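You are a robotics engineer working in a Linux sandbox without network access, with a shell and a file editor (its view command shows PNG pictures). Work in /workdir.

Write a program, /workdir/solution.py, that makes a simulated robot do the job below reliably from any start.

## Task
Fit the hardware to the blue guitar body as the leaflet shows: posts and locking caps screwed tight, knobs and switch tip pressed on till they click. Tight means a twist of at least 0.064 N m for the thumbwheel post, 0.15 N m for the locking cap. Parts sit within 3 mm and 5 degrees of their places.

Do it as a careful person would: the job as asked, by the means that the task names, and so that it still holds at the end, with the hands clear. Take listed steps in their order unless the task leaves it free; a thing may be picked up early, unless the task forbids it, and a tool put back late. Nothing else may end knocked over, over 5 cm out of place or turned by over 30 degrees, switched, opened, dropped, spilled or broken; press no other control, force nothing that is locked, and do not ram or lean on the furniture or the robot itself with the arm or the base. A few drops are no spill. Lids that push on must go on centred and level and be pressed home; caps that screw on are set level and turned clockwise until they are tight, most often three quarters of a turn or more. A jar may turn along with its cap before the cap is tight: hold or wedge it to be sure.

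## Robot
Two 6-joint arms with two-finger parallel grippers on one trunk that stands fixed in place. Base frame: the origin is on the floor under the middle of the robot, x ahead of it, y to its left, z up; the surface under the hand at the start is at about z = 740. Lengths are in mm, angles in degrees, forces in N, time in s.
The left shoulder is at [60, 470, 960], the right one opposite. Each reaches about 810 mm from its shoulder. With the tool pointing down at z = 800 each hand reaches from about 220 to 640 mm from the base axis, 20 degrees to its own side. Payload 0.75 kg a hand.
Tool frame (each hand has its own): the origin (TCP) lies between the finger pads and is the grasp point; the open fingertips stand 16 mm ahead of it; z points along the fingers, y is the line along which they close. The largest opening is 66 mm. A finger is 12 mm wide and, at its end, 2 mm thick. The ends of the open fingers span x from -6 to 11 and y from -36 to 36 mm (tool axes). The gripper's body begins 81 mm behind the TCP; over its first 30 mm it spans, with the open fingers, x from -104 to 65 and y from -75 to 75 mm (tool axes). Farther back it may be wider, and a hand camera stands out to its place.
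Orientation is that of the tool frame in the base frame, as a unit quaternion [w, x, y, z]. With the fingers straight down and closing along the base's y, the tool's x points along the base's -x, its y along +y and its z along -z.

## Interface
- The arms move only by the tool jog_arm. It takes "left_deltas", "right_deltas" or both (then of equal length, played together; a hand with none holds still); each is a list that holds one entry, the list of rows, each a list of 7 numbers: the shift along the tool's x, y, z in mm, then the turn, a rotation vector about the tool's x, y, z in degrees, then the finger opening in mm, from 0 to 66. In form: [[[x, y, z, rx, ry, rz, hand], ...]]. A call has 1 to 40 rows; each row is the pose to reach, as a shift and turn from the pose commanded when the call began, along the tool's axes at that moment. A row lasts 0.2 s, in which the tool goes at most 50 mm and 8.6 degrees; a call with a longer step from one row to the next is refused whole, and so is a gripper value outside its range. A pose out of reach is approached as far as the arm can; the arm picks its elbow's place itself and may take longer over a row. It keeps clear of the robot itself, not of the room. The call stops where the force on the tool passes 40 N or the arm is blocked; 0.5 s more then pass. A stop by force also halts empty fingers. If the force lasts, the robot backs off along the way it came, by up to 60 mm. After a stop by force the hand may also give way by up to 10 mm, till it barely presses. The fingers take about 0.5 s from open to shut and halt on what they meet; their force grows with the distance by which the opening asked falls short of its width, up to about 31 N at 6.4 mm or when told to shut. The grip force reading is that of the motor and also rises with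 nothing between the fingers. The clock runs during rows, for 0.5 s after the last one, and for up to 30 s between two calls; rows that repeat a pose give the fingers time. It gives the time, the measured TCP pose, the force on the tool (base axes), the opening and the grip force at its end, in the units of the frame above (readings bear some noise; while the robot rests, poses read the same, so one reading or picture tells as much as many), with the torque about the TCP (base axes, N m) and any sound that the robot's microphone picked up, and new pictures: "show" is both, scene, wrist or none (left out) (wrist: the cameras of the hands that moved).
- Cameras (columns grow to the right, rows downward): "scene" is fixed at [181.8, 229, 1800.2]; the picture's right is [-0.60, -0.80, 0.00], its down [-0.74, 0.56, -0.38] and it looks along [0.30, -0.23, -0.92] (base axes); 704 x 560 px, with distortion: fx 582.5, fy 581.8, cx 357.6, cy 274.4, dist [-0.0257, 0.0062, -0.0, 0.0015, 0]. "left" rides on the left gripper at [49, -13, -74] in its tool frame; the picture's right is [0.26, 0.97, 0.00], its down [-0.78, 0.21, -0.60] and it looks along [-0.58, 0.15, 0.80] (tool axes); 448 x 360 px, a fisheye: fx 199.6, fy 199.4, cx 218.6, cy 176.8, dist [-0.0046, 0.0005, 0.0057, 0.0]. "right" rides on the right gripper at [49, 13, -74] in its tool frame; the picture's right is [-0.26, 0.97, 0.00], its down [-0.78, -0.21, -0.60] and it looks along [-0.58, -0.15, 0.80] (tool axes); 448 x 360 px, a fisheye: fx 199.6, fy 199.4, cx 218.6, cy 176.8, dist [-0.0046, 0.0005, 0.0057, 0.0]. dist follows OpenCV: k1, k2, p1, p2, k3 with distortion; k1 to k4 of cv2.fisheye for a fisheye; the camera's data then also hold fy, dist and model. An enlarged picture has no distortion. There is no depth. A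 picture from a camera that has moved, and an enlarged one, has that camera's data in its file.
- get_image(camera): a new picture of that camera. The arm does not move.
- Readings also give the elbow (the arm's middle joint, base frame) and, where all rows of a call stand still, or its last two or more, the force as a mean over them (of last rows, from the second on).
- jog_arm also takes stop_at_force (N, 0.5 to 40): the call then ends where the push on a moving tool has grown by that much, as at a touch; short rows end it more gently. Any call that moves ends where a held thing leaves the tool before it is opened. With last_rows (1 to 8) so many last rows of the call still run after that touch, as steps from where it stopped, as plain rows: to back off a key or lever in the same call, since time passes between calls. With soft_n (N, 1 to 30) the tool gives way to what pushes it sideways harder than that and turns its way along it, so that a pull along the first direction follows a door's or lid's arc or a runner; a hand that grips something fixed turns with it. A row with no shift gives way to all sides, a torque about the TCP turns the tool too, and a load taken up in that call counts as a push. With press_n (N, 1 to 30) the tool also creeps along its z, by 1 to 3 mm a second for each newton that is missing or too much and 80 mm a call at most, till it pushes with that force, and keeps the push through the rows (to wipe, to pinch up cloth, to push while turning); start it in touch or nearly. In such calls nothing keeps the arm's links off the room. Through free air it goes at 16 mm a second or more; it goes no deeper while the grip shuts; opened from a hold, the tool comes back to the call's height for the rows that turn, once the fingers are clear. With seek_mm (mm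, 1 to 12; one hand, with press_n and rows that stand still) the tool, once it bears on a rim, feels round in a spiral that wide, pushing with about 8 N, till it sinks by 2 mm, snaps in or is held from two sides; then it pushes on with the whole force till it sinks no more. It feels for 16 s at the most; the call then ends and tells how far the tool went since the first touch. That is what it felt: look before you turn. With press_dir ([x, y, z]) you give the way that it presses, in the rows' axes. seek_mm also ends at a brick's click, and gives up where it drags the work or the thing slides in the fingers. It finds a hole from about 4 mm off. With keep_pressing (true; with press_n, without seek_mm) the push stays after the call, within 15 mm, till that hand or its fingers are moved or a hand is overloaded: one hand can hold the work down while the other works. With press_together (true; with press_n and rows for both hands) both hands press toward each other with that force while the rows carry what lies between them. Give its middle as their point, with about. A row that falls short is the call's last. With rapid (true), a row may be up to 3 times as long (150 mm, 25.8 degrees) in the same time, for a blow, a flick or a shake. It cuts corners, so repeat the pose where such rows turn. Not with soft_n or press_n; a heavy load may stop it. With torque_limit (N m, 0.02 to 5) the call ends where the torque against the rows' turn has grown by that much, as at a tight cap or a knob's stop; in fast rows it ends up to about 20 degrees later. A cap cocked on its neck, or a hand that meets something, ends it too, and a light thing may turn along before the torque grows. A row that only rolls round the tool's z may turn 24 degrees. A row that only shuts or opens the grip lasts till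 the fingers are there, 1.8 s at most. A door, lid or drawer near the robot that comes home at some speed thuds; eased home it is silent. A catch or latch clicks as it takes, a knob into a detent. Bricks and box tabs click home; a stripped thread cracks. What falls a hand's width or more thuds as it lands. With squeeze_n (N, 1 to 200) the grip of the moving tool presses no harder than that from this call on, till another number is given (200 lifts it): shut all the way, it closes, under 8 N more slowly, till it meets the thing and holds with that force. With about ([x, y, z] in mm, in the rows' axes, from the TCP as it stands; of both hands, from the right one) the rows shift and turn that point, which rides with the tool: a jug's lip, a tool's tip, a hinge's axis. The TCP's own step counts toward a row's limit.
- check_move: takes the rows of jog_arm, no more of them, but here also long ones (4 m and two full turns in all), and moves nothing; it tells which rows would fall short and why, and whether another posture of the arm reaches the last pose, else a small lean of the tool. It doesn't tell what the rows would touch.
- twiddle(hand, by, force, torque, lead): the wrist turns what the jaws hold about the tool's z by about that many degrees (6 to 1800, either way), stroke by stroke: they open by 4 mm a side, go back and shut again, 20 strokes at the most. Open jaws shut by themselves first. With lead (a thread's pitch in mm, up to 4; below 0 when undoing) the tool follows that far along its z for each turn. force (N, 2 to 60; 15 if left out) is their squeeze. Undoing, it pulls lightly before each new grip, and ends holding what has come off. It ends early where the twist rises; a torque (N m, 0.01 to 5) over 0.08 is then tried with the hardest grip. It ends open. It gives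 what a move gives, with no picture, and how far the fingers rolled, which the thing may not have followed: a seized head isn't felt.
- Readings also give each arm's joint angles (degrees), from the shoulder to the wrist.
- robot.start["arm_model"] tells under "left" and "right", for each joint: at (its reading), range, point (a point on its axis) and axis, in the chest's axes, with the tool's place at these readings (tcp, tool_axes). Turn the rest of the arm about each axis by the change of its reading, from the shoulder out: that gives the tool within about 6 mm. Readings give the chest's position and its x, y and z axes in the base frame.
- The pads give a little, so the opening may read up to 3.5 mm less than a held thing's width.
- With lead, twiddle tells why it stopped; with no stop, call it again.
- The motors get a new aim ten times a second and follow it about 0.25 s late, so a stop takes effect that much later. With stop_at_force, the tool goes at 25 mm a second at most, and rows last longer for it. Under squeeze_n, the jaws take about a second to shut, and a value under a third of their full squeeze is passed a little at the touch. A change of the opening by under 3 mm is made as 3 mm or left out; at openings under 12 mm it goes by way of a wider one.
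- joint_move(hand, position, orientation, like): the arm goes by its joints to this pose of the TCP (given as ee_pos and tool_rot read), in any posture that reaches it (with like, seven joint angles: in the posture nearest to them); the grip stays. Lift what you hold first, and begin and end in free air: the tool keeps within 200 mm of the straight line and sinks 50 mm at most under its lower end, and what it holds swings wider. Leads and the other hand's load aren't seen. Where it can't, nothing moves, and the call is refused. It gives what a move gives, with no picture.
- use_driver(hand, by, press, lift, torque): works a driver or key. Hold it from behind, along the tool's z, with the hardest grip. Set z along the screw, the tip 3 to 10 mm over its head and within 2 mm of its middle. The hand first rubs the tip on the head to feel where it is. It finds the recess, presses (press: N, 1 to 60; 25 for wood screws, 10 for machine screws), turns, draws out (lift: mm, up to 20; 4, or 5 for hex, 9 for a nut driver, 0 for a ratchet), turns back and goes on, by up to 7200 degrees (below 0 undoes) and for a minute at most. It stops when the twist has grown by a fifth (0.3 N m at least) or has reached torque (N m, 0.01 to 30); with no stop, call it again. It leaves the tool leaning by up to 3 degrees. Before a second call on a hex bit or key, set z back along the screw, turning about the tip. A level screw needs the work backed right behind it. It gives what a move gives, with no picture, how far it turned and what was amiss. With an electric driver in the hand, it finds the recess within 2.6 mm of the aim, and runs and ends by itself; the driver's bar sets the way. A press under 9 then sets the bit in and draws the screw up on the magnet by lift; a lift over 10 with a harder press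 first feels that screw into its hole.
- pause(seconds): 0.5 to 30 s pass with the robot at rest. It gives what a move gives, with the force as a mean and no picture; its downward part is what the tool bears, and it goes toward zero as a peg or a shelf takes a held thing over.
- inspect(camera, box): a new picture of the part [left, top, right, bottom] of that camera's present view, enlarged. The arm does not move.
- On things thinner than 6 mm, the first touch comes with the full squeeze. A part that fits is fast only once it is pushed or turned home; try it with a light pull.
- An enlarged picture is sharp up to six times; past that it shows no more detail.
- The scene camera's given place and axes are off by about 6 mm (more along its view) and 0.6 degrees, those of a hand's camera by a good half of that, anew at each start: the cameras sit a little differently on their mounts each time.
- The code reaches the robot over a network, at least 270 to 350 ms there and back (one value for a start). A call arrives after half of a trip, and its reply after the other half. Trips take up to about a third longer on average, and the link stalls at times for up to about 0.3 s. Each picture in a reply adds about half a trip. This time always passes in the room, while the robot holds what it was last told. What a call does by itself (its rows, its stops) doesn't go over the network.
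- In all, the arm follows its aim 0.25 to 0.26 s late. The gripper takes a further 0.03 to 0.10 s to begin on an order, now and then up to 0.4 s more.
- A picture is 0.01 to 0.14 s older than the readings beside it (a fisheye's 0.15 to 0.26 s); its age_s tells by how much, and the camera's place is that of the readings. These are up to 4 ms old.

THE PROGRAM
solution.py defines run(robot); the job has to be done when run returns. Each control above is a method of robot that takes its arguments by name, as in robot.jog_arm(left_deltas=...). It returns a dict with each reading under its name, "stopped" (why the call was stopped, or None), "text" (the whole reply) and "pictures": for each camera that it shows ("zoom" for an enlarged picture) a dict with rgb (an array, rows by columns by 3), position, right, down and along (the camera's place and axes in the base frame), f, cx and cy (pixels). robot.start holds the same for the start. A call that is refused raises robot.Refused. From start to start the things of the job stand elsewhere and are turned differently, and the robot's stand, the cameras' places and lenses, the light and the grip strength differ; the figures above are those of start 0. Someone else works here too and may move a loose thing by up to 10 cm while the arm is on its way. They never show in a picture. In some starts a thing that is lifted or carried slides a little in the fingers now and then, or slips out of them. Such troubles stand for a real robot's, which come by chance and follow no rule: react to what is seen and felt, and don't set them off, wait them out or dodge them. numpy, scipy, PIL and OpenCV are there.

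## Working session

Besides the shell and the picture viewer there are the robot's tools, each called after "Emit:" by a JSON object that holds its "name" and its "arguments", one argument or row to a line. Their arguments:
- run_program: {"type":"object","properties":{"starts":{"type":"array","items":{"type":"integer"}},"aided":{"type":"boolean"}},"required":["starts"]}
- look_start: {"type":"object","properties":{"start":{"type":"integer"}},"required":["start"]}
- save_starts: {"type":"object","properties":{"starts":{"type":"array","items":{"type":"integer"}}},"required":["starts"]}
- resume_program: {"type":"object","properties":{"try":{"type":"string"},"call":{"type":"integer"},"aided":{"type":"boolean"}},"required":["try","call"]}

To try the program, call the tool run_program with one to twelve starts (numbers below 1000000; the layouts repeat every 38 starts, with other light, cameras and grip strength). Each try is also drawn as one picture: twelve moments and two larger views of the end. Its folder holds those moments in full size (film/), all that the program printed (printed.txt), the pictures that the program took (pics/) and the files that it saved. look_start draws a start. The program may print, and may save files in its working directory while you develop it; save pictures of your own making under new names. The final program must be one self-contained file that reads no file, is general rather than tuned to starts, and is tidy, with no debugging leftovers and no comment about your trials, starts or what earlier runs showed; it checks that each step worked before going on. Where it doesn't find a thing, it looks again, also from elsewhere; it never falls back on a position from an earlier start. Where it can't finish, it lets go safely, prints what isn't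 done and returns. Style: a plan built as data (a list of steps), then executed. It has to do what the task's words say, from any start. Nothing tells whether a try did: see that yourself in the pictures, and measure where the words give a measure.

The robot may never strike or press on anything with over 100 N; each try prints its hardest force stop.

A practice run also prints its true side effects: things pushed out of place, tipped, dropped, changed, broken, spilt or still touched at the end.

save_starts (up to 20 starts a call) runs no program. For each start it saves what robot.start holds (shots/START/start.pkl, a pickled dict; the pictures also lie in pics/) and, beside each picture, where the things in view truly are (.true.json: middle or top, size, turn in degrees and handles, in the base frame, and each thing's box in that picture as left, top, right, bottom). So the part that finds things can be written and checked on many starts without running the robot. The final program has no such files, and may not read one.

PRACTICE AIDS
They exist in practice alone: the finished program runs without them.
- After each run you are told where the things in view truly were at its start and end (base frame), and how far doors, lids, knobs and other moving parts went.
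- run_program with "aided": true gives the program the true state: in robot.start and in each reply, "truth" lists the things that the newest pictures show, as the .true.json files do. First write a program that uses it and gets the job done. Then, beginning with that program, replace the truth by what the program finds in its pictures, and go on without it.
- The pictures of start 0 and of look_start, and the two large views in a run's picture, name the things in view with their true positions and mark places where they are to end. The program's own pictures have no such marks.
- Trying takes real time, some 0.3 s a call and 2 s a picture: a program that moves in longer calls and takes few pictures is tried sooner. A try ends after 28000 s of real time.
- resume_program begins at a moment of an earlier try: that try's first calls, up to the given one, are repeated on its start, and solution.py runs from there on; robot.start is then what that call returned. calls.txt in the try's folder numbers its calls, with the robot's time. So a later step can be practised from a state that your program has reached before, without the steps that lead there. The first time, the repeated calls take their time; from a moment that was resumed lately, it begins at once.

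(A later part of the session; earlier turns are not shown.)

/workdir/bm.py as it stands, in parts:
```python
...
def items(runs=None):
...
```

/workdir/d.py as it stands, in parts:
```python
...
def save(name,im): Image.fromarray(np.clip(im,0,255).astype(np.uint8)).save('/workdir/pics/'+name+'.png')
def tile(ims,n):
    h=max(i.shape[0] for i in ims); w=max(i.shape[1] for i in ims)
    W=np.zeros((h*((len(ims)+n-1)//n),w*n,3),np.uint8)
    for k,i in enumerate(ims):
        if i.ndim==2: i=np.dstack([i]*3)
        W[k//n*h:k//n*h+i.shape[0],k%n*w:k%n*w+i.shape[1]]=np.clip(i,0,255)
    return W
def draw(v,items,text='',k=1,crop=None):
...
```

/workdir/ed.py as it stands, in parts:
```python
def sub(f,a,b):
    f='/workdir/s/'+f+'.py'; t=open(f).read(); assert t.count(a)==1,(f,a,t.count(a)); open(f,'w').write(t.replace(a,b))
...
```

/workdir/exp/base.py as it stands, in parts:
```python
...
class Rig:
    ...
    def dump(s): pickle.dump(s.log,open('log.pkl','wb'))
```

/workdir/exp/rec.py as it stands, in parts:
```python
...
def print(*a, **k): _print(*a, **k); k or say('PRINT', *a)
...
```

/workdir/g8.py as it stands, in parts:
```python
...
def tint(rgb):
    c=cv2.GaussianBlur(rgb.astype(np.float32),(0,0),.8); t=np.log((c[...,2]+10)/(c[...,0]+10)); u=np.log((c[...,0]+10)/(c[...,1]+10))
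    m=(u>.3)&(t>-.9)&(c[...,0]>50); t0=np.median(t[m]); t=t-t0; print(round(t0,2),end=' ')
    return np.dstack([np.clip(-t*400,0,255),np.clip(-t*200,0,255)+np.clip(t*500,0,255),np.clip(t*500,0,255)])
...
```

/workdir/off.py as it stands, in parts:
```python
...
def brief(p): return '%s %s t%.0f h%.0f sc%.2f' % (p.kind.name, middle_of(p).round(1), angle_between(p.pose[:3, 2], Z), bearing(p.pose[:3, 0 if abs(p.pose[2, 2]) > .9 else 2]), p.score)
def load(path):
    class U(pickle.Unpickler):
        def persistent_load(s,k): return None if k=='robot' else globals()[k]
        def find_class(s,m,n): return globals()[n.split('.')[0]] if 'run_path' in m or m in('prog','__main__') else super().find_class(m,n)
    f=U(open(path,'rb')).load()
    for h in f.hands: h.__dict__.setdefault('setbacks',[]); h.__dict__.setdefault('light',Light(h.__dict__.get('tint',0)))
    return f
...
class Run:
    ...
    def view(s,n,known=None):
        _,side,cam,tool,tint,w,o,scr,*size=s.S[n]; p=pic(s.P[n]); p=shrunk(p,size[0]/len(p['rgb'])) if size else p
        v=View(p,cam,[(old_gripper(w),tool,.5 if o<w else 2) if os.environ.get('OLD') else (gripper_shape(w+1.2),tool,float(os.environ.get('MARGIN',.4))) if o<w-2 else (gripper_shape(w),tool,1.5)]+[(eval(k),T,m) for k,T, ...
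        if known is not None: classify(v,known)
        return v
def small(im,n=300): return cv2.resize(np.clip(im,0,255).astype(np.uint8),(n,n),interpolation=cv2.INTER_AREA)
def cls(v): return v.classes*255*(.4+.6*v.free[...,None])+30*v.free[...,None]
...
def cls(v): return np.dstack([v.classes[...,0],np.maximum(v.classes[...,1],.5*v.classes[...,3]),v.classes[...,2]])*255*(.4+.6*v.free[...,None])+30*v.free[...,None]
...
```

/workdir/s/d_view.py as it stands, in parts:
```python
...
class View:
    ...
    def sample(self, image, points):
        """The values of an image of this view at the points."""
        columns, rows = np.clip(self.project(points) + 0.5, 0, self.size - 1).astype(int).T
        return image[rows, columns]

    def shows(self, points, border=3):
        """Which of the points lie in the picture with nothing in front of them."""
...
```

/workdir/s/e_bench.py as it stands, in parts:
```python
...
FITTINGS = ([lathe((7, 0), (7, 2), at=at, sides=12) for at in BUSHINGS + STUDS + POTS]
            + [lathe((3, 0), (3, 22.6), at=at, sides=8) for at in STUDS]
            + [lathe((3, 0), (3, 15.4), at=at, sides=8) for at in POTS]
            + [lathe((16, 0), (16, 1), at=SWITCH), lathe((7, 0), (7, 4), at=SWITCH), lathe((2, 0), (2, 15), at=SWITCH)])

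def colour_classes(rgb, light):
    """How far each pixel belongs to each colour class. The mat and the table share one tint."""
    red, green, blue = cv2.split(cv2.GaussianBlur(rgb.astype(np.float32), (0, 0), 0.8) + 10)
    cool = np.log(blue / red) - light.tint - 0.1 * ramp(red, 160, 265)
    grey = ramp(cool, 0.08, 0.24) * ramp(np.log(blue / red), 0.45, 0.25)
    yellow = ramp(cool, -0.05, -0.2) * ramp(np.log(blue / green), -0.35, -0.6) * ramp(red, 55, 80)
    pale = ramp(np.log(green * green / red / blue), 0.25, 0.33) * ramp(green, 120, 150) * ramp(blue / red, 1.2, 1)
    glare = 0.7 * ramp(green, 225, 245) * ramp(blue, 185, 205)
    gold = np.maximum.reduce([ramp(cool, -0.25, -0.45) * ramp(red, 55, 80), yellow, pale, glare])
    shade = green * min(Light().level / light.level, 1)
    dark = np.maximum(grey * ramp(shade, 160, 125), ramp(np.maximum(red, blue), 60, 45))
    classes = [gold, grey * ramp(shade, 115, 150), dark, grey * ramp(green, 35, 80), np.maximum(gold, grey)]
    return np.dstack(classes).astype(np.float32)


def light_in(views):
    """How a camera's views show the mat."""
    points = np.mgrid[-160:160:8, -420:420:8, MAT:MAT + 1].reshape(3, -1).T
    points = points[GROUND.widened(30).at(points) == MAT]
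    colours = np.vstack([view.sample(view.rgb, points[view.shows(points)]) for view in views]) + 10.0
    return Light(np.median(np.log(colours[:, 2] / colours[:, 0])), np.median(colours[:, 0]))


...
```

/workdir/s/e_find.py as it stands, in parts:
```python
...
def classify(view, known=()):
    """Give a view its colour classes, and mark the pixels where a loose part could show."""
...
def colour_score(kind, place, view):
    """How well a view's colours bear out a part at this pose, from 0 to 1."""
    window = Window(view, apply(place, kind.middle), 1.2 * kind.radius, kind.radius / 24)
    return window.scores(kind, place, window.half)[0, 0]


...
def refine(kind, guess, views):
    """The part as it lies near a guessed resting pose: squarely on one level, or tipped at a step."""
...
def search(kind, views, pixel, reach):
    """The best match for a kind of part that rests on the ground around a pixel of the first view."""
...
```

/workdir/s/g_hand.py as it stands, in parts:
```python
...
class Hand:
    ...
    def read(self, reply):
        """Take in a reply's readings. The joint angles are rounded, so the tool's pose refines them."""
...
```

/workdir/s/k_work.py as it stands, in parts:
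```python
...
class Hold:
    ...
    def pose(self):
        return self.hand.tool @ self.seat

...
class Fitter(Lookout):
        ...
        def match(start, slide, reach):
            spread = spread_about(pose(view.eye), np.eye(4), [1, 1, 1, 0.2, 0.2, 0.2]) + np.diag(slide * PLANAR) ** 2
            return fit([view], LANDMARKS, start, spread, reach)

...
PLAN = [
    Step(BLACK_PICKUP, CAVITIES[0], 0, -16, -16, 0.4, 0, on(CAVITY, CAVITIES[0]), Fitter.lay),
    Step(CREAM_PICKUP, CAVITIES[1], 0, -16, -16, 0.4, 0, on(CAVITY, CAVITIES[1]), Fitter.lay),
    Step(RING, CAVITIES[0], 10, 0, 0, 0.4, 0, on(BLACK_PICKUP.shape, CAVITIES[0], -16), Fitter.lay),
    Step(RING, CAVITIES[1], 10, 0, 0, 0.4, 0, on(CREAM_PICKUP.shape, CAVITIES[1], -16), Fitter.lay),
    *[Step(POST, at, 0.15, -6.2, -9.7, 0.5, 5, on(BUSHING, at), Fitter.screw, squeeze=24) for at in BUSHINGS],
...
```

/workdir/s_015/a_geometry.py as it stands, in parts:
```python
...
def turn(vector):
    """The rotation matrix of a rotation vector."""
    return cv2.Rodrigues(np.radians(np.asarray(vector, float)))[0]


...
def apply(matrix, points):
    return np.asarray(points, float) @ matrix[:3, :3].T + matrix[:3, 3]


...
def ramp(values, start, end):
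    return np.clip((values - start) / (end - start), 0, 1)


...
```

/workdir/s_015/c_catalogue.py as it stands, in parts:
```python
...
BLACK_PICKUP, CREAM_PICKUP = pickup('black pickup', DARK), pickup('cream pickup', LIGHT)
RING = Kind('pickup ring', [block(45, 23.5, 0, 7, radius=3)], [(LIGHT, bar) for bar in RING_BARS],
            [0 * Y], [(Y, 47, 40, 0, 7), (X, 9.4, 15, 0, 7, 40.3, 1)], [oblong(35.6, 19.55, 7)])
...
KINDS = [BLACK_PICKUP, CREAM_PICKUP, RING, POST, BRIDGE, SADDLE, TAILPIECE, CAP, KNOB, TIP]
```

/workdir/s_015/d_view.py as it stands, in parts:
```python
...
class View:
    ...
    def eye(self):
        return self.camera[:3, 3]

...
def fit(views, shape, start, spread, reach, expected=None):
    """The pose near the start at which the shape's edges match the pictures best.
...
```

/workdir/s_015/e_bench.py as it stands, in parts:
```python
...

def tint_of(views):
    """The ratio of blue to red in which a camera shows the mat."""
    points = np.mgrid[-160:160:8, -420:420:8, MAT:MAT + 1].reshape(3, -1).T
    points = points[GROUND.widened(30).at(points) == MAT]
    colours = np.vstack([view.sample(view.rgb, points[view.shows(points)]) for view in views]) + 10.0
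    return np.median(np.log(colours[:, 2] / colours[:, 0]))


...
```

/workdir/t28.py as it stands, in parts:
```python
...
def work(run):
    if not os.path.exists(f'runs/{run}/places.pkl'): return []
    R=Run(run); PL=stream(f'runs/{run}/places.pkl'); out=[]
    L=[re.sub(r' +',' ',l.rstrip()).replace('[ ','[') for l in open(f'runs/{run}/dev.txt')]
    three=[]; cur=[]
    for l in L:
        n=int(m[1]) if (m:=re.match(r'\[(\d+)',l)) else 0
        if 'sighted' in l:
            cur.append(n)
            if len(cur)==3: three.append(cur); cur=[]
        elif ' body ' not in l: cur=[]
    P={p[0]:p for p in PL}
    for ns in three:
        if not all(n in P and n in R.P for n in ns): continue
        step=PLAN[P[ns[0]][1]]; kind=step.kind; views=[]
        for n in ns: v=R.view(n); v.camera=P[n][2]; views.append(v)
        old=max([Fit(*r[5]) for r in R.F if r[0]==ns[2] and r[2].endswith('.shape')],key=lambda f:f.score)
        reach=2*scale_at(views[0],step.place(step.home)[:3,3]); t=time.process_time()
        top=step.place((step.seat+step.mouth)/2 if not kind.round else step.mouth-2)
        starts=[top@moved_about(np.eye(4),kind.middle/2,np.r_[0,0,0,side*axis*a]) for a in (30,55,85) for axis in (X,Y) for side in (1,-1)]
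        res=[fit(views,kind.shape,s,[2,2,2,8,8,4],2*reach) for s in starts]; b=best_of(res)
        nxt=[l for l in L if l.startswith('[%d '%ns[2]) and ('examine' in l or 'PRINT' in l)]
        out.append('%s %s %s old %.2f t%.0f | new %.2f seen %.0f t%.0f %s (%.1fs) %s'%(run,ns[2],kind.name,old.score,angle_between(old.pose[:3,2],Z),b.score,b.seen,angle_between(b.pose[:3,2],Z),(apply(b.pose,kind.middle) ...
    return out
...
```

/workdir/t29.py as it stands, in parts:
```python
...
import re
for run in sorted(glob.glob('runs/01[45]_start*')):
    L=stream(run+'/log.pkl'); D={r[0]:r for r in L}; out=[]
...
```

```bash
cd /workdir && awk '/STEP 13 /{f=1} /STEP 14 /{f=0} f' runs/015_start20/dev.txt | sed 's/  */ /g; s/\[ /[/g' | grep -v -e lowered -e ' mate ' | cut -c1-170 | head -50; echo; awk '/STEP 5 /{f=1} /STEP 6 /{f=0} f' runs/015_start21/dev.txt | sed 's/  */ /g; s/\[ /[/g' | grep -v -e lowered -e ' mate ' -e turn -e settle -e STOPPED| cut -c1-150 | head -70
```

```text
[845 1718] STEP 13 tailpiece at (0, 92) known cckkktt
[845 1718] plan tailpiece [183.5 -213.2 -46.1] t2 h91 sc0.73 w 17.6 right via tailpiece [-138. -62. -37.6] t0 h90 sc0.73 lean -25 -23 tips [-1.27 0. 8.15] open 48.6
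[848 1730] again tailpiece [182.2 -216. -45.7] t2 h91 sc0.77 [-1.27 -2.73 0.38]
[849 1732] settle [-1.51 0.24 -1.53] -> [-1.51 0.24 -1.53] [-0.05 0.17 -0.02] 0 calls
[851 1736] settle [1.88 0.04 2.38] -> [-0.19 -0.1 -0.09] [0.04 0.03 -0.22] 1 calls
[853 1739] PRINT tailpiece at (0, 92): the fingers did not get hold of it; looking again
[855 1742] found tailpiece [180.3 -212. -46.6] t0 h90 sc0.86
[856 1742] again tailpiece [180.7 -213.1 -46.2] t0 h90 sc0.78 [0.36 -1.04 0.41]
[860 1754] study tailpiece [180.7 -213.05 -46.21] 22 -> tailpiece [180.7 -212.9 -45.9] t4 h90 sc0.75 ['tailpiece 0.79>0.75', 'bridge 0.80>0.64']
[860 1754] hunted tailpiece 1
[860 1754] plan tailpiece [180.7 -212.9 -45.9] t4 h90 sc0.75 w 17.6 right via tailpiece [-138. -62. -37.6] t0 h90 sc0.75 lean 25 23 tips [1.27 0. 8.15] open 48.6
[862 1764] again tailpiece [180.3 -212.3 -46.1] t2 h90 sc0.74 [-0.43 0.6 -0.2 ]
[863 1767] settle [0.79 -0.8 0.78] -> [0.79 -0.8 0.78] [-0.12 -0.26 -0.35] 0 calls
[868 1775] settle [0.97 -1.08 3.74] -> [1.1 -0.06 1.58] [-0.18 -0.27 -0.09] 4 calls
[870 1779] PRINT tailpiece at (0, 92): the fingers did not get hold of it; looking again
[872 1782] found tailpiece [181.1 -206.1 -46.6] t1 h91 sc0.71
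[873 1782] again tailpiece [181.3 -205.6 -46.4] t2 h91 sc0.74 [0.23 0.48 0.17]
[877 1794] study tailpiece [181.3 -205.57 -46.39] 22 -> tailpiece [179.2 -212.8 -44.2] t3 h90 sc0.75 ['tailpiece 0.74>0.75', 'bridge 0.63>0.65']
[877 1794] hunted tailpiece 1
[877 1794] plan tailpiece [179.2 -212.8 -44.2] t3 h90 sc0.75 w 17.6 right via tailpiece [-138. -62. -37.6] t0 h90 sc0.75 lean -24 -23 tips [3. 0. 8.01] open 40.6
[879 1808] again tailpiece [179.8 -214. -45.4] t6 h90 sc0.81 [0.55 -1.13 -1.12]
[880 1810] settle [-0.82 0.22 -0.67] -> [-0.82 0.22 -0.67] [-0.08 -0.12 0.24] 0 calls
[885 1818] settle [0.26 -0.08 2.28] -> [1.02 0.04 2.35] [1.19 -0.45 -0.6 ] 4 calls
[888 1822] measure [1.4 -0.71 -0.27 2.48 9.63 0.46] sc 0.74 last 0.33 y 0.06 w 17.2
[891 1834] sink 1.2 [-137.42 -65.36 -36.22] -> [-137.12 -65.98 -38.91] F [0.3, -0.1, -0.9]
[893 1836] again tailpiece [-137.7 -64.7 -37.7] t0 h90 sc0.69 [-0.36 0.12 -5.11]
[893 1836] plan tailpiece [-137.7 -64.7 -37.7] t0 h90 sc0.69 w 17.6 left final lean -7 -8 tips [-0.39 0. 3.03] open 28.6
[896 1847] again tailpiece [-139. -64.6 -37.4] t1 h90 sc0.71 [-1.28 0.1 0.31]
[898 1851] settle [2.52 -0.76 1.65] -> [0.07 -0.07 1.72] [-0.04 0.72 -0.38] 1 calls
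[900 1855] settle [0.37 1.26 -1.1 ] -> [0.47 -0.32 0.17] [-0.49 0.02 0.23] 1 calls
[903 1858] measure [-0.33 -0.15 -0.48 1.02 1.25 0.01] sc 0.70 last 0.54 y 0.46 w 17.2
[905 1864] measure [-0.12 0.76 1.08 -3.3 -2.42 -0.01] sc 0.70 last 0.53 y 0.86 w 17.2
[906 1864] body [-1.14 0.85 -0.47 0.06 -0.04 0.01] sc 0.85 seen 171
[911 1873] settle [-0.38 -0.45 -2.38] -> [0.25 -0.19 0.68] [0.04 -0.47 -0.03] 3 calls
[912 1874] sink 8.5 [-0.25 92.03 26.12] -> [-1.12 93.69 17.98] F [1.7, -1.0, -1.5]
[916 1882] sinks True [-0.01 -0.14 -19.56 0.55 -0.27 -0.19]
[916 1882] inserted [-0.01 -0.14 -19.56 0.55 -0.27 -0.19] z 2.6
[919 1888] body [-1.76 -0.05 0.41 0.02 0.07 0. ] sc 0.79 seen 232
[920 1888] sighted left slant 44 bearing -180 dist 157
[920 1888] examine tailpiece at (0, 92) [0.04 -0. 2.58 -0.35 0.58 -0.19] sc 0.74 views 1 BEARS
[920 1888] DONE 13 170 s

[359 866] STEP 5 thumbwheel post at (-43, 44) known bcckkkpsssssstt
[359 866] plan thumbwheel post [117.3 -311.7 -33. ] t90 h94 sc0.62 w 22.0 right final lean 30 -60 tips [-1.3 0. 12.05] open 33.0
[362 875] again thumbwheel post [114. -313.3 -33. ] t91 h92 sc0.74 [-3.28 -1.61 0.02]
[370 888] measure [0.06 -0.12 -0.02 0.5 -0.53 -0.36] sc 0.51 last 0.32 y 0.37 w 20.4
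[372 898] measure [-0.13 0.04 0.44 0.3 0.4 -0.38] sc 0.62 last 0.39 y 0.36 w 20.4
[373 898] body [-1.97 0.41 0.37 0.15 -0. 0.19] sc 0.80 seen 270
[379 908] sink 9.3 [-44.53 40.53 3.33] -> [-44.71 39.26 -0.6 ] F [-0.3, -0.1, 1.6]
[380 908] measure 0.5 [0.68 0.31 -1.55 -0.13 -0.04 -0.13] sc 0.62 last 0.63 y 0.62 w 20.4
[386 918] sink 7.9 [-44.45 45.48 3.95] -> [-44.66 44.55 0.11] F [-0.5, -2.2, 2.7]
[387 918] measure 0.1 [-0.01 -0.08 0.09 0.19 -0.05 0.03] sc 0.60 last 0.60 y 0.57 w 20.4
[392 927] sink 7.6 [-44.42 45.41 3.61] -> [-44.69 44.44 -0.14] F [-1.3, -2.6, 3.0]
[393 928] sinks False [1.05 0.69 -0.43 -1.59 -0.15 0.19]
[394 928] measure 0.1 [0. 0.05 -0.07 0.16 -0.16 -0.18] sc 0.60 last 0.60 y 0.60 w 20.4
[398 935] sink 8.1 [-45.45 44.39 4.08] -> [-45.61 43.42 -0.01] F [0.6, -0.4, 3.6]
[399 935] measure -0.0 [0.03 -0.01 -0.07 -0.61 -0.01 0.36] sc 0.61 last 0.61 y 0.60 w 20.4
[403 942] sink 7.2 [-45. 44.27 3.22] -> [-44.99 43.79 0.67] F [-0.3, -0.5, 0.3]
[404 942] measure 0.5 [-0.17 -0.07 0.33 0.4 -0.05 -0.2 ] sc 0.61 last 0.61 y 0.54 w 20.4
[407 947] sink 8.5 [-45.66 45.06 4.46] -> [-45.69 43.96 0.64] F [0.1, -0.1, 2.7]
[408 947] measure 0.5 [-0.04 -0.02 0.1 0.1 0.05 -0.04] sc 0.61 last 0.61 y 0.53 w 20.4
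[411 952] sink 7.9 [-45.35 45.35 3.9 ] -> [-45.79 43.88 0.52] F [1.9, 1.6, -0.1]
[412 952] measure 0.5 [0.1 0.06 -0.19 0.08 0.02 -0.15] sc 0.60 last 0.60 y 0.57 w 20.4
[418 962] sink 8.7 [-45.57 44.82 4.7 ] -> [-46.45 43.6 0.62] F [0.3, 1.0, 1.0]
[419 962] measure 0.5 [-0.11 -0.06 0.24 -0.24 0.02 0.22] sc 0.59 last 0.59 y 0.53 w 20.4
[422 966] sink 6.7 [-45.44 44.91 2.71] -> [-45.76 44.49 0.5 ] F [-1.9, 0.4, 4.4]
[423 966] measure 0.5 [-0.03 -0.01 0.03 0.15 -0.06 -0.07] sc 0.61 last 0.62 y 0.52 w 20.4
[426 972] sink 7.2 [-44.06 43.87 3.21] -> [-44.28 43.39 1.08] F [-2.2, -3.3, 4.1]
[427 973] sink 6.1 [-44.28 43.39 1.08] -> [-44.37 43.61 0.87] F [0.0, -1.1, 3.2]
[428 973] measure 0.5 [-0.17 -0.03 0.36 -0.25 0.01 0.07] sc 0.62 last 0.63 y 0.47 w 20.4
[432 980] sink 7.5 [-46.12 45.68 3.47] -> [-46.11 44.98 0.61] F [-2.0, -4.8, 4.4]
[433 980] measure 0.5 [-0.01 -0.01 0. 0.54 -0.03 -0.27] sc 0.61 last 0.61 y 0.47 w 20.4
[436 985] sink 8.1 [-44.52 44.16 4.07] -> [-44.73 43.5 1.26] F [1.2, 3.1, 0.2]
[437 987] sink 6.3 [-44.73 43.5 1.26] -> [-44.99 43.59 1.01] F [1.0, -0.8, 2.3]
[438 987] measure 0.5 [-0.28 -0.11 0.63 -0.53 0.05 0.34] sc 0.61 last 0.61 y 0.37 w 20.4
[441 992] sink 7.4 [-44.67 45.2 3.41] -> [-45.16 43.95 -0.44] F [1.7, 2.3, -1.7]
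[442 994] sinks False [2.37 2.56 -0.8 -1.03 -0.47 1.01]
[443 994] measure -0.3 [0.06 0.08 -0.29 0.16 -0.07 -0.16] sc 0.62 last 0.62 y 0.43 w 20.4
[446 999] sink 8.8 [-44.42 45.93 4.75] -> [-45.07 44.76 -0.04] F [-0.2, 1.9, 2.6]
[447 999] measure -0.0 [0.09 0.02 -0.18 0.19 0.01 -0.07] sc 0.61 last 0.62 y 0.45 w 20.4
[450 1004] sink 9.0 [-46.34 44.73 4.93] -> [-47.2 43.31 -0.54] F [0.0, 0.5, 1.9]
[451 1006] sinks False [-0.26 1.19 -1.1 -1.25 0.42 0.95]
[452 1006] measure -0.6 [-0.11 -0.07 0.35 -0.16 0.04 0.11] sc 0.60 last 0.60 y 0.39 w 20.4
[456 1013] sink 7.1 [-46.61 43.81 3.04] -> [-47.26 43.12 -0.66] F [0.6, -0.6, 0.6]
[457 1015] sinks False [-0.13 1.07 -1.29 -1.19 0.43 0.67]
[458 1015] measure -0.8 [-0.04 0.03 -0.04 -0.02 -0.04 -0.01] sc 0.61 last 0.61 y 0.41 w 20.4
[462 1022] sink 6.6 [-46.87 44.37 2.63] -> [-47.1 43.75 -0.61] F [-0.2, 1.3, 1.1]
[463 1024] sinks False [0.36 2. -1.1 -1.29 0.07 0.79]
[464 1024] measure -0.6 [-0.04 -0.02 0.09 -0.19 0.01 0.14] sc 0.61 last 0.61 y 0.40 w 20.4
[466 1027] PRINT thumbwheel post at (-43, 44): it does not go in; setting it aside
[469 1038] sink 3.5 [-66.6 -216.15 -41.74] -> [-66.59 -216.39 -42.94] F [-1.0, -0.4, -0.1]
[471 1040] again thumbwheel post [-75.5 -221.5 -33.2] t48 h-151 sc0.73 [-0.35 -0.19 0.55]
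[471 1040] plan thumbwheel post [-75.5 -221.5 -33.2] t48 h-151 sc0.73 w 22.0 right final lean 10 -38 tips [-3.41 0. 11.64] open 33.0
[473 1044] again thumbwheel post [-75.5 -221.6 -33.3] t48 h-152 sc0.71 [0.06 -0.13 -0.09]
[482 1059] measure [-0.4 0.17 -0.03 -0.66 -1.06 -1.32] sc 0.57 last 0.50 y 0.35 w 20.4
[484 1065] measure [-0.23 -0.02 0.2 0.34 -0.02 -0.48] sc 0.68 last 0.59 y 0.33 w 20.4
[485 1065] body [-1.07 -0.3 -0.4 0.02 -0.03 0.59] sc 0.81 seen 268
[489 1073] sink 10.2 [-38.24 45.84 3.47] -> [-38.43 46.56 -0.64] F [0.8, 1.2, 3.6]
[490 1073] measure -0.2 [0.29 0.15 -0.6 -0.18 -0.1 -0.06] sc 0.66 last 0.66 y 0.43 w 20.4
[496 1083] sink 8.3 [-43.31 45.22 3.57] -> [-44.58 43.63 -4.96] F [-2.3, -1.4, -0.6]
[497 1085] sinks True [-0.18 0.18 -6. -0.62 0.98 1.15]
[497 1085] inserted [-0.18 0.18 -6. -0.62 0.98 1.15] z -6.3
[500 1090] body [-1.04 0.14 -0.14 -0.14 -0.12 0.39] sc 0.83 seen 318
[501 1090] sighted right slant 22 bearing -58 dist 147
[501 1090] examine thumbwheel post at (-43, 44) [0.46 -0.26 -6.65 -0.62 -0.5 -0.44] sc 0.70 views 1 BEARS
[501 1090] stroke left 120 lean 20 tips [-41.65 44.24 3.41]
[504 1100] body [-1.5 0.61 -0.27 0.03 -0.42 0.45] sc 0.73 seen 213
[516 1145] body [-1.62 0.29 -0.38 0.03 -0.38 0.47] sc 0.68 seen 204
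[525 1190] body [-1.39 0.14 -0.3 0.02 -0.42 0.43] sc 0.70 seen 211
[538 1248] body [-1.76 0.29 -0.43 0.03 -0.39 0.42] sc 0.70 seen 206
[549 1277] body [-1.67 0.44 -0.43 0.04 -0.4 0.44] sc 0.70 seen 210
[562 1302] body [-1.59 0.64 -0.35 0.03 -0.39 0.43] sc 0.70 seen 205
```

```bash
cd /workdir && cat > t30.py <<'EOF'
from off import *
R=Run('015_start26'); f=load(glob.glob('runs/015_start26/state_*_1.pkl')[0]); ims=[]
T=pose((-138.9,-53.3,-44),turn(Z*90))
for n in (113,116,125,143):
    v=R.view(n); classify(v,FITTINGS); p=refine(CREAM_PICKUP,T,[v]); e=fit([v],CREAM_PICKUP.shape,p.pose,[1,1,1,1,1,1],4)
    print(n,v.side,v.light,brief(p),'edge %.2f colour %.2f'%(e.score,colour_score(CREAM_PICKUP,p.pose,v)))
    ims+=[small(draw(v,[(CREAM_PICKUP.shape,p.pose)],str(n),1),340),small(cls(v),340)]
save('a',tile(ims,4))
EOF
python3 t30.py
```

```text
113 left Light(tint=np.float64(-0.486284514849873), level=125) cream pickup [-138.8  -53.7  -30.8] t0 h90 sc0.51 edge 0.64 colour 0.38
116 right Light(tint=np.float64(-0.48550781578170077), level=125) cream pickup [-138.6  -53.1  -30.9] t2 h90 sc0.38 edge 0.55 colour 0.21
125 right Light(tint=np.float64(-0.48550781578170077), level=125) cream pickup [-138.9  -53.   -30.9] t1 h90 sc0.35 edge 0.53 colour 0.15
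143 right Light(tint=np.float64(-0.48550781578170077), level=125) cream pickup [-138.6  -53.   -31. ] t1 h90 sc0.36 edge 0.53 colour 0.18
```

View /workdir/pics/a.png

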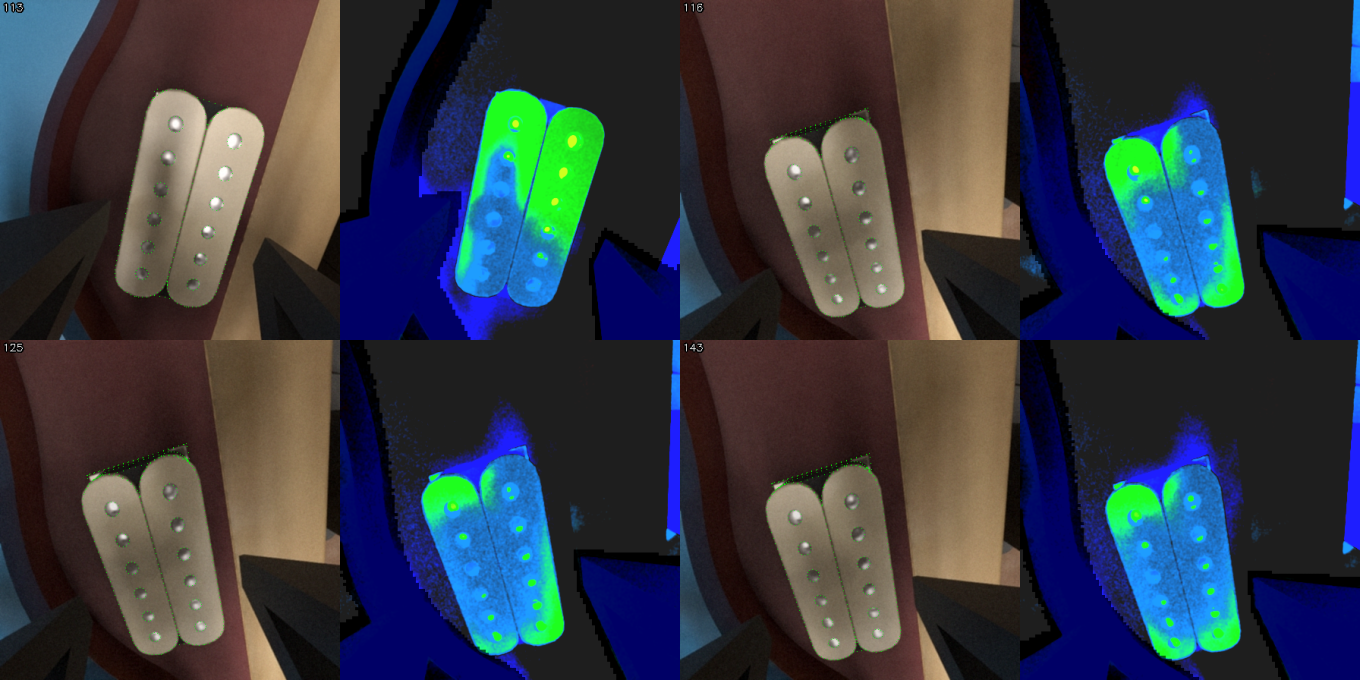

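```bash
cd /workdir && cat > t31.py <<'EOF'
from off import *
import re, multiprocessing as mp
def mat_level(v):
    red, green, blue = cv2.split(cv2.GaussianBlur(v.rgb.astype(np.float32), (0, 0), 0.8) + 10)
    m=(abs(np.log(blue/red)-v.light.tint)<.12)&(abs(np.log(blue/green))<.2)&(red>50)
    return (np.median(red[m]),np.percentile(red[m],75),m.mean()) if m.mean()>.01 else (np.nan,np.nan,m.mean())
def work(run):
    R=Run(run); out=[]
    L=[re.sub(r' +',' ',l.rstrip()).replace('[ ','[') for l in open(f'runs/{run}/dev.txt')]
    end=next(int(re.match(r'\[(\d+)',l)[1]) for l in L if 'STEP 0' in l)
    V=[R.view(n) for n in R.S if n<=end and n in R.P and R.S[n][4]!=0]
    wide=[v for v in V if v.eye[2]>130 and len(v.rgb)/v.focal[0]>.9]
    lev={s:light_in([v for v in wide if v.side==s]).level for s in ('left','right') if any(v.side==s for v in wide)}
    k=-1; items=[]; first={}
    for l in L:
        if 'STEP' in l: k=int(l.split('STEP')[1].split()[0])
        m=re.search(r'\[(\d+) .*again (black pickup|cream pickup|pickup ring) \[(.*?)\] t(\d+) h(\S+) sc(\S+)',l)
        if m and 0<=k<4 and int(m[4])<8:
            kind=PLAN[k].kind; T=pose(np.array(m[3].split(),float),turn(Z*float(m[5])))@pose(-kind.middle)
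            if kind.name==m[2]: items.append((R.view(int(m[1])),kind,T,'near')); first.setdefault(k,(kind,T))
    for kind,T in first.values():
        for v in V:
            if v.shows(apply(T,kind.shape.points)).mean()>.9: items.append((v,kind,T,'far'))
    for v,kind,T,how in items:
        e=fit([v],kind.shape,T,[3,3,1,1,1,3],8)
        if e.score<.45: continue
        top=apply(e.pose,[(x,y,26) for x in (-20,-10,0,10,20) for y in (-15,-4,4,15)] if kind is not RING else [(x,y,7) for x in (-40,40) for y in (-15,-5,5,15)])
        out.append((run,v.n,kind.name,how,lev.get(v.side,125),*mat_level(v),*np.percentile(v.sample(v.rgb,top)[:,1]+10.,[25,50,75]),np.median(np.log((v.sample(v.rgb,top)[:,2]+10.)/(v.sample(v.rgb,top)[:,0]+10.)))-v.light.tint))
    return out
with mp.Pool(2) as P: O=sum(P.map(work,[d[5:] for d in sorted(glob.glob('runs/01[45]_start*'))]),[])
pickle.dump(O,open('o31.pkl','wb'))
EOF
timeout 570 python3 t31.py; cat > t32.py <<'EOF'
import pickle,numpy as np
O=pickle.load(open('o31.pkl','rb')); np.set_printoptions(precision=2,suppress=True,linewidth=200)
for name in ('black pickup','cream pickup','pickup ring'):
    A=np.array([o[4:] for o in O if o[2]==name]); cam,med,p75,frac,g25,g,g75,cool=A.T
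    loc=np.where(frac>.05,med,cam); l75=np.where(frac>.05,p75,cam)
    print(name,len(A),'nomat',(frac<.05).sum(),'cool',np.percentile(cool,[0,5,50,95,100]))
    for t,s in (('raw',g),('cam down',g*np.minimum(125/cam,1)),('cam',g*125/cam),('view med',g*125/loc),('view p75',g*125/l75),('geo',g*125/np.sqrt(loc*cam))):
        print('   %-9s'%t,np.percentile(s,[0,1,5,25,50,75,95,99,100]).round())
EOF
python3 t32.py
```

```text
black pickup 57 nomat 9 cool [0.38 0.39 0.41 0.44 0.45]
   raw       [ 31.  32.  42.  54.  86. 112. 132. 147. 148.]
   cam down  [ 31.  32.  39.  54.  81. 102. 117. 121. 125.]
   cam       [ 36.  38.  42.  57.  82. 102. 119. 122. 125.]
   view med  [ 43.  43.  47.  59.  95. 111. 124. 131. 133.]
   view p75  [ 39.  40.  42.  56.  88. 103. 115. 117. 117.]
   geo       [ 40.  41.  46.  60.  93. 109. 117. 123. 124.]
cream pickup 132 nomat 14 cool [0.2  0.21 0.26 0.38 0.44]
   raw       [130. 130. 139. 175. 220. 244. 265. 265. 265.]
   cam down  [123. 130. 134. 157. 205. 222. 241. 250. 265.]
   cam       [123. 132. 139. 166. 211. 228. 257. 263. 301.]
   view med  [138. 152. 173. 219. 231. 251. 308. 342. 344.]
   view p75  [129. 148. 162. 204. 220. 238. 267. 288. 301.]
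   geo       [138. 148. 162. 192. 222. 237. 267. 290. 301.]
pickup ring 198 nomat 33 cool [0.21 0.24 0.28 0.41 0.44]
   raw       [150. 152. 174. 202. 229. 251. 265. 265. 265.]
   cam down  [150. 152. 162. 188. 210. 224. 239. 254. 264.]
   cam       [152. 160. 168. 197. 216. 230. 252. 272. 282.]
   view med  [158. 162. 170. 206. 223. 234. 255. 271. 280.]
   view p75  [158. 162. 169. 193. 212. 220. 242. 255. 280.]
   geo       [158. 162. 170. 201. 220. 230. 251. 257. 280.]
```

```bash
cd /workdir && cat > e6.py <<'EOF'
from ed import *
sub('e_bench','''    """How far each pixel belongs to each colour class. The mat and the table share one tint."""''',
'''    """How far each pixel belongs to each colour class. The mat and the table share one tint.

    Light and dark are judged against the mat in the same picture, which lies in the same shade.
    """''')
sub('e_bench',"    shade = green * min(Light().level / light.level, 1)\n",
"""    mat = (abs(np.log(blue / red) - light.tint) < 0.12) & (abs(np.log(blue / green)) < 0.2) & (red > 50)
    shade = green / (np.percentile(red[mat], 75) if mat.mean() > 0.05 else light.level)
""")
sub('e_bench',"ramp(shade, 160, 125)","ramp(shade, 1.28, 1)")
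sub('e_bench',"ramp(shade, 115, 150)","ramp(shade, 0.92, 1.2)")
EOF
python3 e6.py; python3 t30.py; cat > t33.py <<'EOF'
from off import *
import re, multiprocessing as mp
import d
new=colour_classes
src=open('s_015/e_bench.py').read(); ns=dict(globals()); exec(src[src.index('def colour_classes'):src.index('def tint_of')],ns); old=lambda rgb,l: ns['colour_classes'](rgb,l.tint)
def work(run):
    R=Run(run); out=[]
    L=[re.sub(r' +',' ',l.rstrip()).replace('[ ','[') for l in open(f'runs/{run}/dev.txt')]
    for l in L:
        m=re.search(r'\[(\d+) .*again (black pickup|cream pickup|pickup ring|knob) \[(.*?)\] t(\d+) h(\S+) sc(\S+)',l)
        if m and int(m[4])<8:
            kind=next(k for k in KINDS if k.name==m[2]); T=pose(np.array(m[3].split(),float),turn(Z*float(m[5])))@pose(-kind.middle); v=R.view(int(m[1])); res=[]
            for f in (old,new):
                d.colour_classes=f; classify(v,FITTINGS)
                res+=[colour_score(kind,T,v),colour_score({BLACK_PICKUP:CREAM_PICKUP,CREAM_PICKUP:BLACK_PICKUP}.get(kind,kind),T,v)]
            out.append((run,int(m[1]),kind.name,*res))
    return out
with mp.Pool(2) as P: O=sum(P.map(work,[d_[5:] for d_ in sorted(glob.glob('runs/01[45]_start*'))]),[])
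for name in ('black pickup','cream pickup','pickup ring','knob'):
    A=np.array([o[3:] for o in O if o[2]==name]); print(name,len(A))
    for t,a in zip(('old own','old rival','new own','new rival'),A.T): print('   %-10s'%t,np.percentile(a,[0,2,10,50,90,98,100]))
    print('   worse:',[(o[0],o[1],*np.round(o[3:],2).tolist()) for o in O if o[2]==name and o[5]<o[3]-.08])
EOF
timeout 570 python3 t33.py
```

```text
113 left Light(tint=np.float64(-0.486284514849873), level=125) cream pickup [-138.8  -53.7  -30.8] t0 h90 sc0.59 edge 0.64 colour 0.53
116 right Light(tint=np.float64(-0.48550781578170077), level=125) cream pickup [-138.6  -53.1  -30.9] t2 h90 sc0.55 edge 0.55 colour 0.56
125 right Light(tint=np.float64(-0.48550781578170077), level=125) cream pickup [-138.9  -53.   -30.9] t1 h90 sc0.56 edge 0.53 colour 0.58
143 right Light(tint=np.float64(-0.48550781578170077), level=125) cream pickup [-138.6  -53.   -31. ] t1 h90 sc0.56 edge 0.53 colour 0.59
black pickup 46
   old own    [0.52 0.56 0.59 0.78 0.85 0.87 0.91]
   old rival  [-0.17 -0.17 -0.06  0.13  0.31  0.4   0.46]
   new own    [0.56 0.57 0.65 0.79 0.84 0.88 0.9 ]
   new rival  [-0.17 -0.17 -0.04  0.11  0.27  0.38  0.39]
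   worse: []
cream pickup 104
   old own    [0.13 0.29 0.38 0.6  0.76 0.81 0.84]
   old rival  [-0.48 -0.36 -0.17  0.07  0.33  0.45  0.66]
   new own    [0.2  0.29 0.46 0.61 0.77 0.81 0.83]
   new rival  [-0.48 -0.37 -0.21  0.01  0.27  0.42  0.79]
   worse: [('015_start27', 33, 0.63, 0.33, 0.2, 0.79)]
pickup ring 159
   old own    [0.02 0.12 0.3  0.44 0.63 0.7  0.73]
   old rival  [0.02 0.12 0.3  0.44 0.63 0.7  0.73]
   new own    [0.07 0.22 0.29 0.44 0.62 0.67 0.7 ]
   new rival  [0.07 0.22 0.29 0.44 0.62 0.67 0.7 ]
   worse: [('014_start13', 235, 0.48, 0.48, 0.34, 0.34), ('015_start21', 175, 0.61, 0.61, 0.45, 0.45), ('015_start22', 214, 0.65, 0.65, 0.55, 0.55), ('015_start28', 30, 0.67, 0.67, 0.59, 0.59), ('015_start30', 123, 0.64, 0.64, 0.52, 0.52)]
knob 58
   old own    [0.64 0.65 0.76 0.83 0.87 0.89 0.89]
   old rival  [0.64 0.65 0.76 0.83 0.87 0.89 0.89]
   new own    [0.64 0.7  0.76 0.83 0.86 0.88 0.88]
   new rival  [0.64 0.7  0.76 0.83 0.86 0.88 0.88]
   worse: []
```

```bash
cd /workdir && cat runs/015_start*/printed.txt | sed 's/ at ([^)]*)//' | sort | uniq -c | sort -rn | head -40; grep -n "not where it was" runs/015_start*/dev.txt | cut -c6-100
```

```text
      8 cream pickup: it is not where it was; looking again
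      2 thumbwheel post: it is not where it was; looking again
      2 tailpiece: the fingers did not get hold of it; looking again
      1 ut
      1 thumbwheel post: the fingers did not get hold of it; looking again
      1 thumbwheel post: it does not go in; setting it aside
      1 tailpiece: it slipped out of the fingers; looking again
      1 tailpiece: it is not where it was; looking again
      1 tailpiece: it cannot be put on as it is held; setting it aside
      1 switch tip: it is not where it was; looking again
      1 saddle: it slipped out of the fingers; looking again
      1 saddle: it is not where it was; looking again
      1 saddle: it is not on its place; looking again
      1 saddle: it does not go in; setting it aside
      1 locking cap: the fingers keep coming off it; looking again
      1 cream pickup: the fingers did not get hold of it; looking again
      1 cream pickup: it slipped out of the fingers; looking again
      1 black pickup: it slipped out of the fingers; looking again
      1 black pickup: it is not where it was; looking again
      1 RuntimeError: late
      1 FAILED 12 no saddle is to be seen
      1 FAILED 0 no black pickup is to be seen
      1   File "solution.py", line 2459, in advance
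      1     part = self.advance(part, step)
      1     if Rec.t > LIMIT: raise RuntimeError('late')
      1                       ^^^^^^^^^^^^^^^^^^^^^^^^^^
      1 
015_start20/dev.txt:57:[100 243] PRINT cream pickup at (0, -88): it is not where it was; lookin
015_start22/dev.txt:512:[825 1791] PRINT tailpiece at (0, 92): it is not where it was; looking 
015_start26/dev.txt:61:[116 266] PRINT cream pickup at (0, -88): it is not where it was; lookin
015_start26/dev.txt:67:[125 292] PRINT cream pickup at (0, -88): it is not where it was; lookin
015_start26/dev.txt:76:[143 345] PRINT cream pickup at (0, -88): it is not where it was; lookin
015_start26/dev.txt:242:[395 964] PRINT thumbwheel post at (-43, 44): it is not where it was; l
015_start27/dev.txt:58:[251 539] PRINT cream pickup at (0, -88): it is not where it was; lookin
015_start27/dev.txt:64:[260 565] PRINT cream pickup at (0, -88): it is not where it was; lookin
015_start28/dev.txt:125:[224 504] PRINT thumbwheel post at (43, 44): it is not where it was; lo
015_start29/dev.txt:60:[108 245] PRINT cream pickup at (0, -88): it is not where it was; lookin
015_start29/dev.txt:71:[131 304] PRINT cream pickup at (0, -88): it is not where it was; lookin
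015_start30/dev.txt:760:[1032 2514] PRINT switch tip at (78, -144): it is not where it was; loo
015_start31/dev.txt:31:[63 157] PRINT black pickup at (0, 0): it is not where it was; looking a
015_start31/dev.txt:500:[734 1684] PRINT saddle at (-26.25, 44): it is not where it was; lookin
```

```bash
cd /workdir && for s in 20 27 29; do awk '/STEP 1 /{f=1} /STEP 2 /{f=0} f' runs/015_start$s/dev.txt | sed 's/  */ /g; s/\[ /[/g' | grep -e plan -e again -e PRINT -e study -e found | cut -c1-150 | head -16; echo; done; cat > t30.py <<'EOF'
from off import *
ims=[]
for run,n,T in (('015_start20',100,None),('015_start29',108,None),('015_start29',131,None),('015_start27',251,None)):
    R=Run(run); v=R.view(n); classify(v,FITTINGS); p=search(CREAM_PICKUP,[v],v.size/2,15); e=fit([v],CREAM_PICKUP.shape,p.pose,[1,1,1,1,1,1],4)
    print(n,v.side,brief(p),'edge %.2f colour %.2f'%(e.score,colour_score(CREAM_PICKUP,p.pose,v)))
    ims+=[small(draw(v,[(CREAM_PICKUP.shape,p.pose)],str(n),1),340),small(cls(v),340)]
save('a',tile(ims,4))
EOF
python3 t30.py
```

```text
[82 197] plan cream pickup [177.9 298.1 -33.6] t12 h54 sc0.68 w 38.0 left via cream pickup [-66. -30. 13.] t0 h90 sc0.68 lean -32 -38 tips [-3.04 0. 1
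[84 204] again cream pickup [177.2 297.4 -33.2] t13 h54 sc0.57 [-0.71 -0.73 0.43]
[97 233] again cream pickup [-66.3 -31.1 13.3] t0 h90 sc0.65 [0.04 -0.08 -0.1 ]
[97 233] plan cream pickup [-66.3 -31.1 13.3] t0 h90 sc0.65 w 38.0 right final lean 0 0 tips [0. 0. 18.5] open 49.0
[100 243] PRINT cream pickup at (0, -88): it is not where it was; looking again
[106 253] study cream pickup [0. 0. 12.] 50 -> None 
[108 256] study cream pickup [0. -88. 12.] 50 -> None 
[110 262] found cream pickup [-66.5 -33.1 13.2] t0 h90 sc0.67
[111 262] again cream pickup [-67.1 -32.9 13.3] t1 h89 sc0.63 [-0.6 0.19 0.1 ]
[115 274] study cream pickup [-67.08 -32.89 13.32] 22 -> cream pickup [-65.6 -32.7 14.6] t1 h90 sc0.65 ['cream pickup 0.63>0.65', None, 'pickup ring 0
[115 274] plan cream pickup [-65.6 -32.7 14.6] t1 h90 sc0.65 w 38.0 right final lean -1 0 tips [0. 0. 18.5] open 49.0
[117 286] again cream pickup [-66. -31.6 13.8] t2 h90 sc0.38 [-0.36 1.15 -0.85]

[248 530] plan cream pickup [115.1 257.7 -31. ] t1 h160 sc0.73 w 38.0 left via cream pickup [-122. 202. -31.] t0 h0 sc0.73 lean 23 23 tips [1.91 0. 15
[251 539] PRINT cream pickup at (0, -88): it is not where it was; looking again
[253 543] found cream pickup [97.4 275.3 -30.9] t1 h160 sc0.59
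[254 543] again cream pickup [97.1 275.6 -30.4] t1 h160 sc0.61 [-0.26 0.3 0.52]
[258 556] study cream pickup [97.14 275.64 -30.43] 22 -> cream pickup [94.8 276.4 -31.8] t1 h159 sc0.73 ['cream pickup 0.73>0.73', None, 'pickup ring 
[258 556] plan cream pickup [73.2 389.8 -30.5] t2 h21 sc0.63 w 38.0 left via cream pickup [-122. 202. -31.] t0 h180 sc0.63 lean 15 15 tips [-0.78 0. 1
[260 565] PRINT cream pickup at (0, -88): it is not where it was; looking again
[271 575] plan cream pickup [94.8 276.4 -31.8] t1 h159 sc0.73 w 38.0 left via cream pickup [-122. 202. -31.] t0 h0 sc0.73 lean 22 23 tips [1.91 0. 15.
[273 581] again cream pickup [97. 273.9 -32.1] t1 h160 sc0.63 [2.18 -2.48 -0.29]
[288 608] again cream pickup [-123.1 203.4 -30.9] t1 h0 sc0.62 [-0.6 -0.01 -0.46]
[288 608] plan cream pickup [-123.1 203.4 -30.9] t1 h0 sc0.62 w 38.0 right final lean -9 -8 tips [-0.2 0. 18.51] open 44.0
[291 620] again cream pickup [-122.5 203.4 -30.3] t1 h1 sc0.52 [0.66 -0.04 0.54]
[318 668] plan pickup ring [-24. 289.3 -40.4] t0 h-0 sc0.60 w 47.0 left via pickup ring [-50. 114. 3.5] t0 h90 sc0.60 lean 15 15 tips [0. 0. 3.5] open
[321 677] again pickup ring [-23.8 285.7 -40.6] t0 h-0 sc0.69 [0.16 -3.64 -0.25]
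[334 702] again pickup ring [-50.9 114.1 3.8] t0 h90 sc0.67 [-0.23 0.22 -0.04]
[334 702] plan pickup ring [-50.9 114.1 3.8] t0 h90 sc0.67 w 47.0 right final lean -0 0 tips [0. 0. 2.] open 58.0

[106 237] plan cream pickup [184.8 315.7 -34. ] t16 h86 sc0.76 w 38.0 left via cream pickup [-138. -54. -31.] t0 h-90 sc0.76 lean 9 8 tips [0.65 0. 15
[108 245] PRINT cream pickup at (0, -88): it is not where it was; looking again
[110 248] found cream pickup [265.2 319.4 -39.8] t1 h71 sc0.68
[111 248] again cream pickup [265. 319.8 -39.4] t1 h71 sc0.68 [-0.17 0.35 0.43]
[115 263] study cream pickup [265. 319.76 -39.41] 22 -> cream pickup [262.6 320. -37.3] t1 h71 sc0.73 ['cream pickup 0.76>0.73', None, 'pickup ring 0.
[115 263] plan cream pickup [262.6 320. -37.3] t1 h71 sc0.73 w 38.0 left via cream pickup [-138. -54. -31.] t0 h90 sc0.73 lean 23 15 tips [-2.71 0. 17
[117 275] again cream pickup [262.7 321.3 -38.1] t2 h71 sc0.58 [0.14 1.26 -0.76]
[131 304] PRINT cream pickup at (0, -88): it is not where it was; looking again
[137 320] study cream pickup [-131.84 -49.3 -31.06] 22 -> cream pickup [-132.9 -49.8 -32. ] t0 h-88 sc0.48 ['cream pickup 0.54>0.48', None, None]
[137 320] plan cream pickup [-132.9 -49.8 -32. ] t0 h-88 sc0.48 w 38.0 right final lean 0 0 tips [0. 0. 21.5] open 44.0
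[140 335] again cream pickup [-132.1 -49.2 -31.4] t1 h-88 sc0.56 [0.81 0.6 0.63]

100 right cream pickup [-65.6 -31.4  13.1] t1 h90 sc0.50 edge 0.66 colour 0.33
108 left cream pickup [ 0.  0. 13.] t0 h0 sc0.00 edge 0.00 colour 0.00
131 left cream pickup [-132.1  -45.3  -30.8] t0 h92 sc0.40 edge 0.29 colour 0.54
251 left cream pickup [ 97.  274.1 -31. ] t1 h159 sc0.61 edge 0.67 colour 0.56
```

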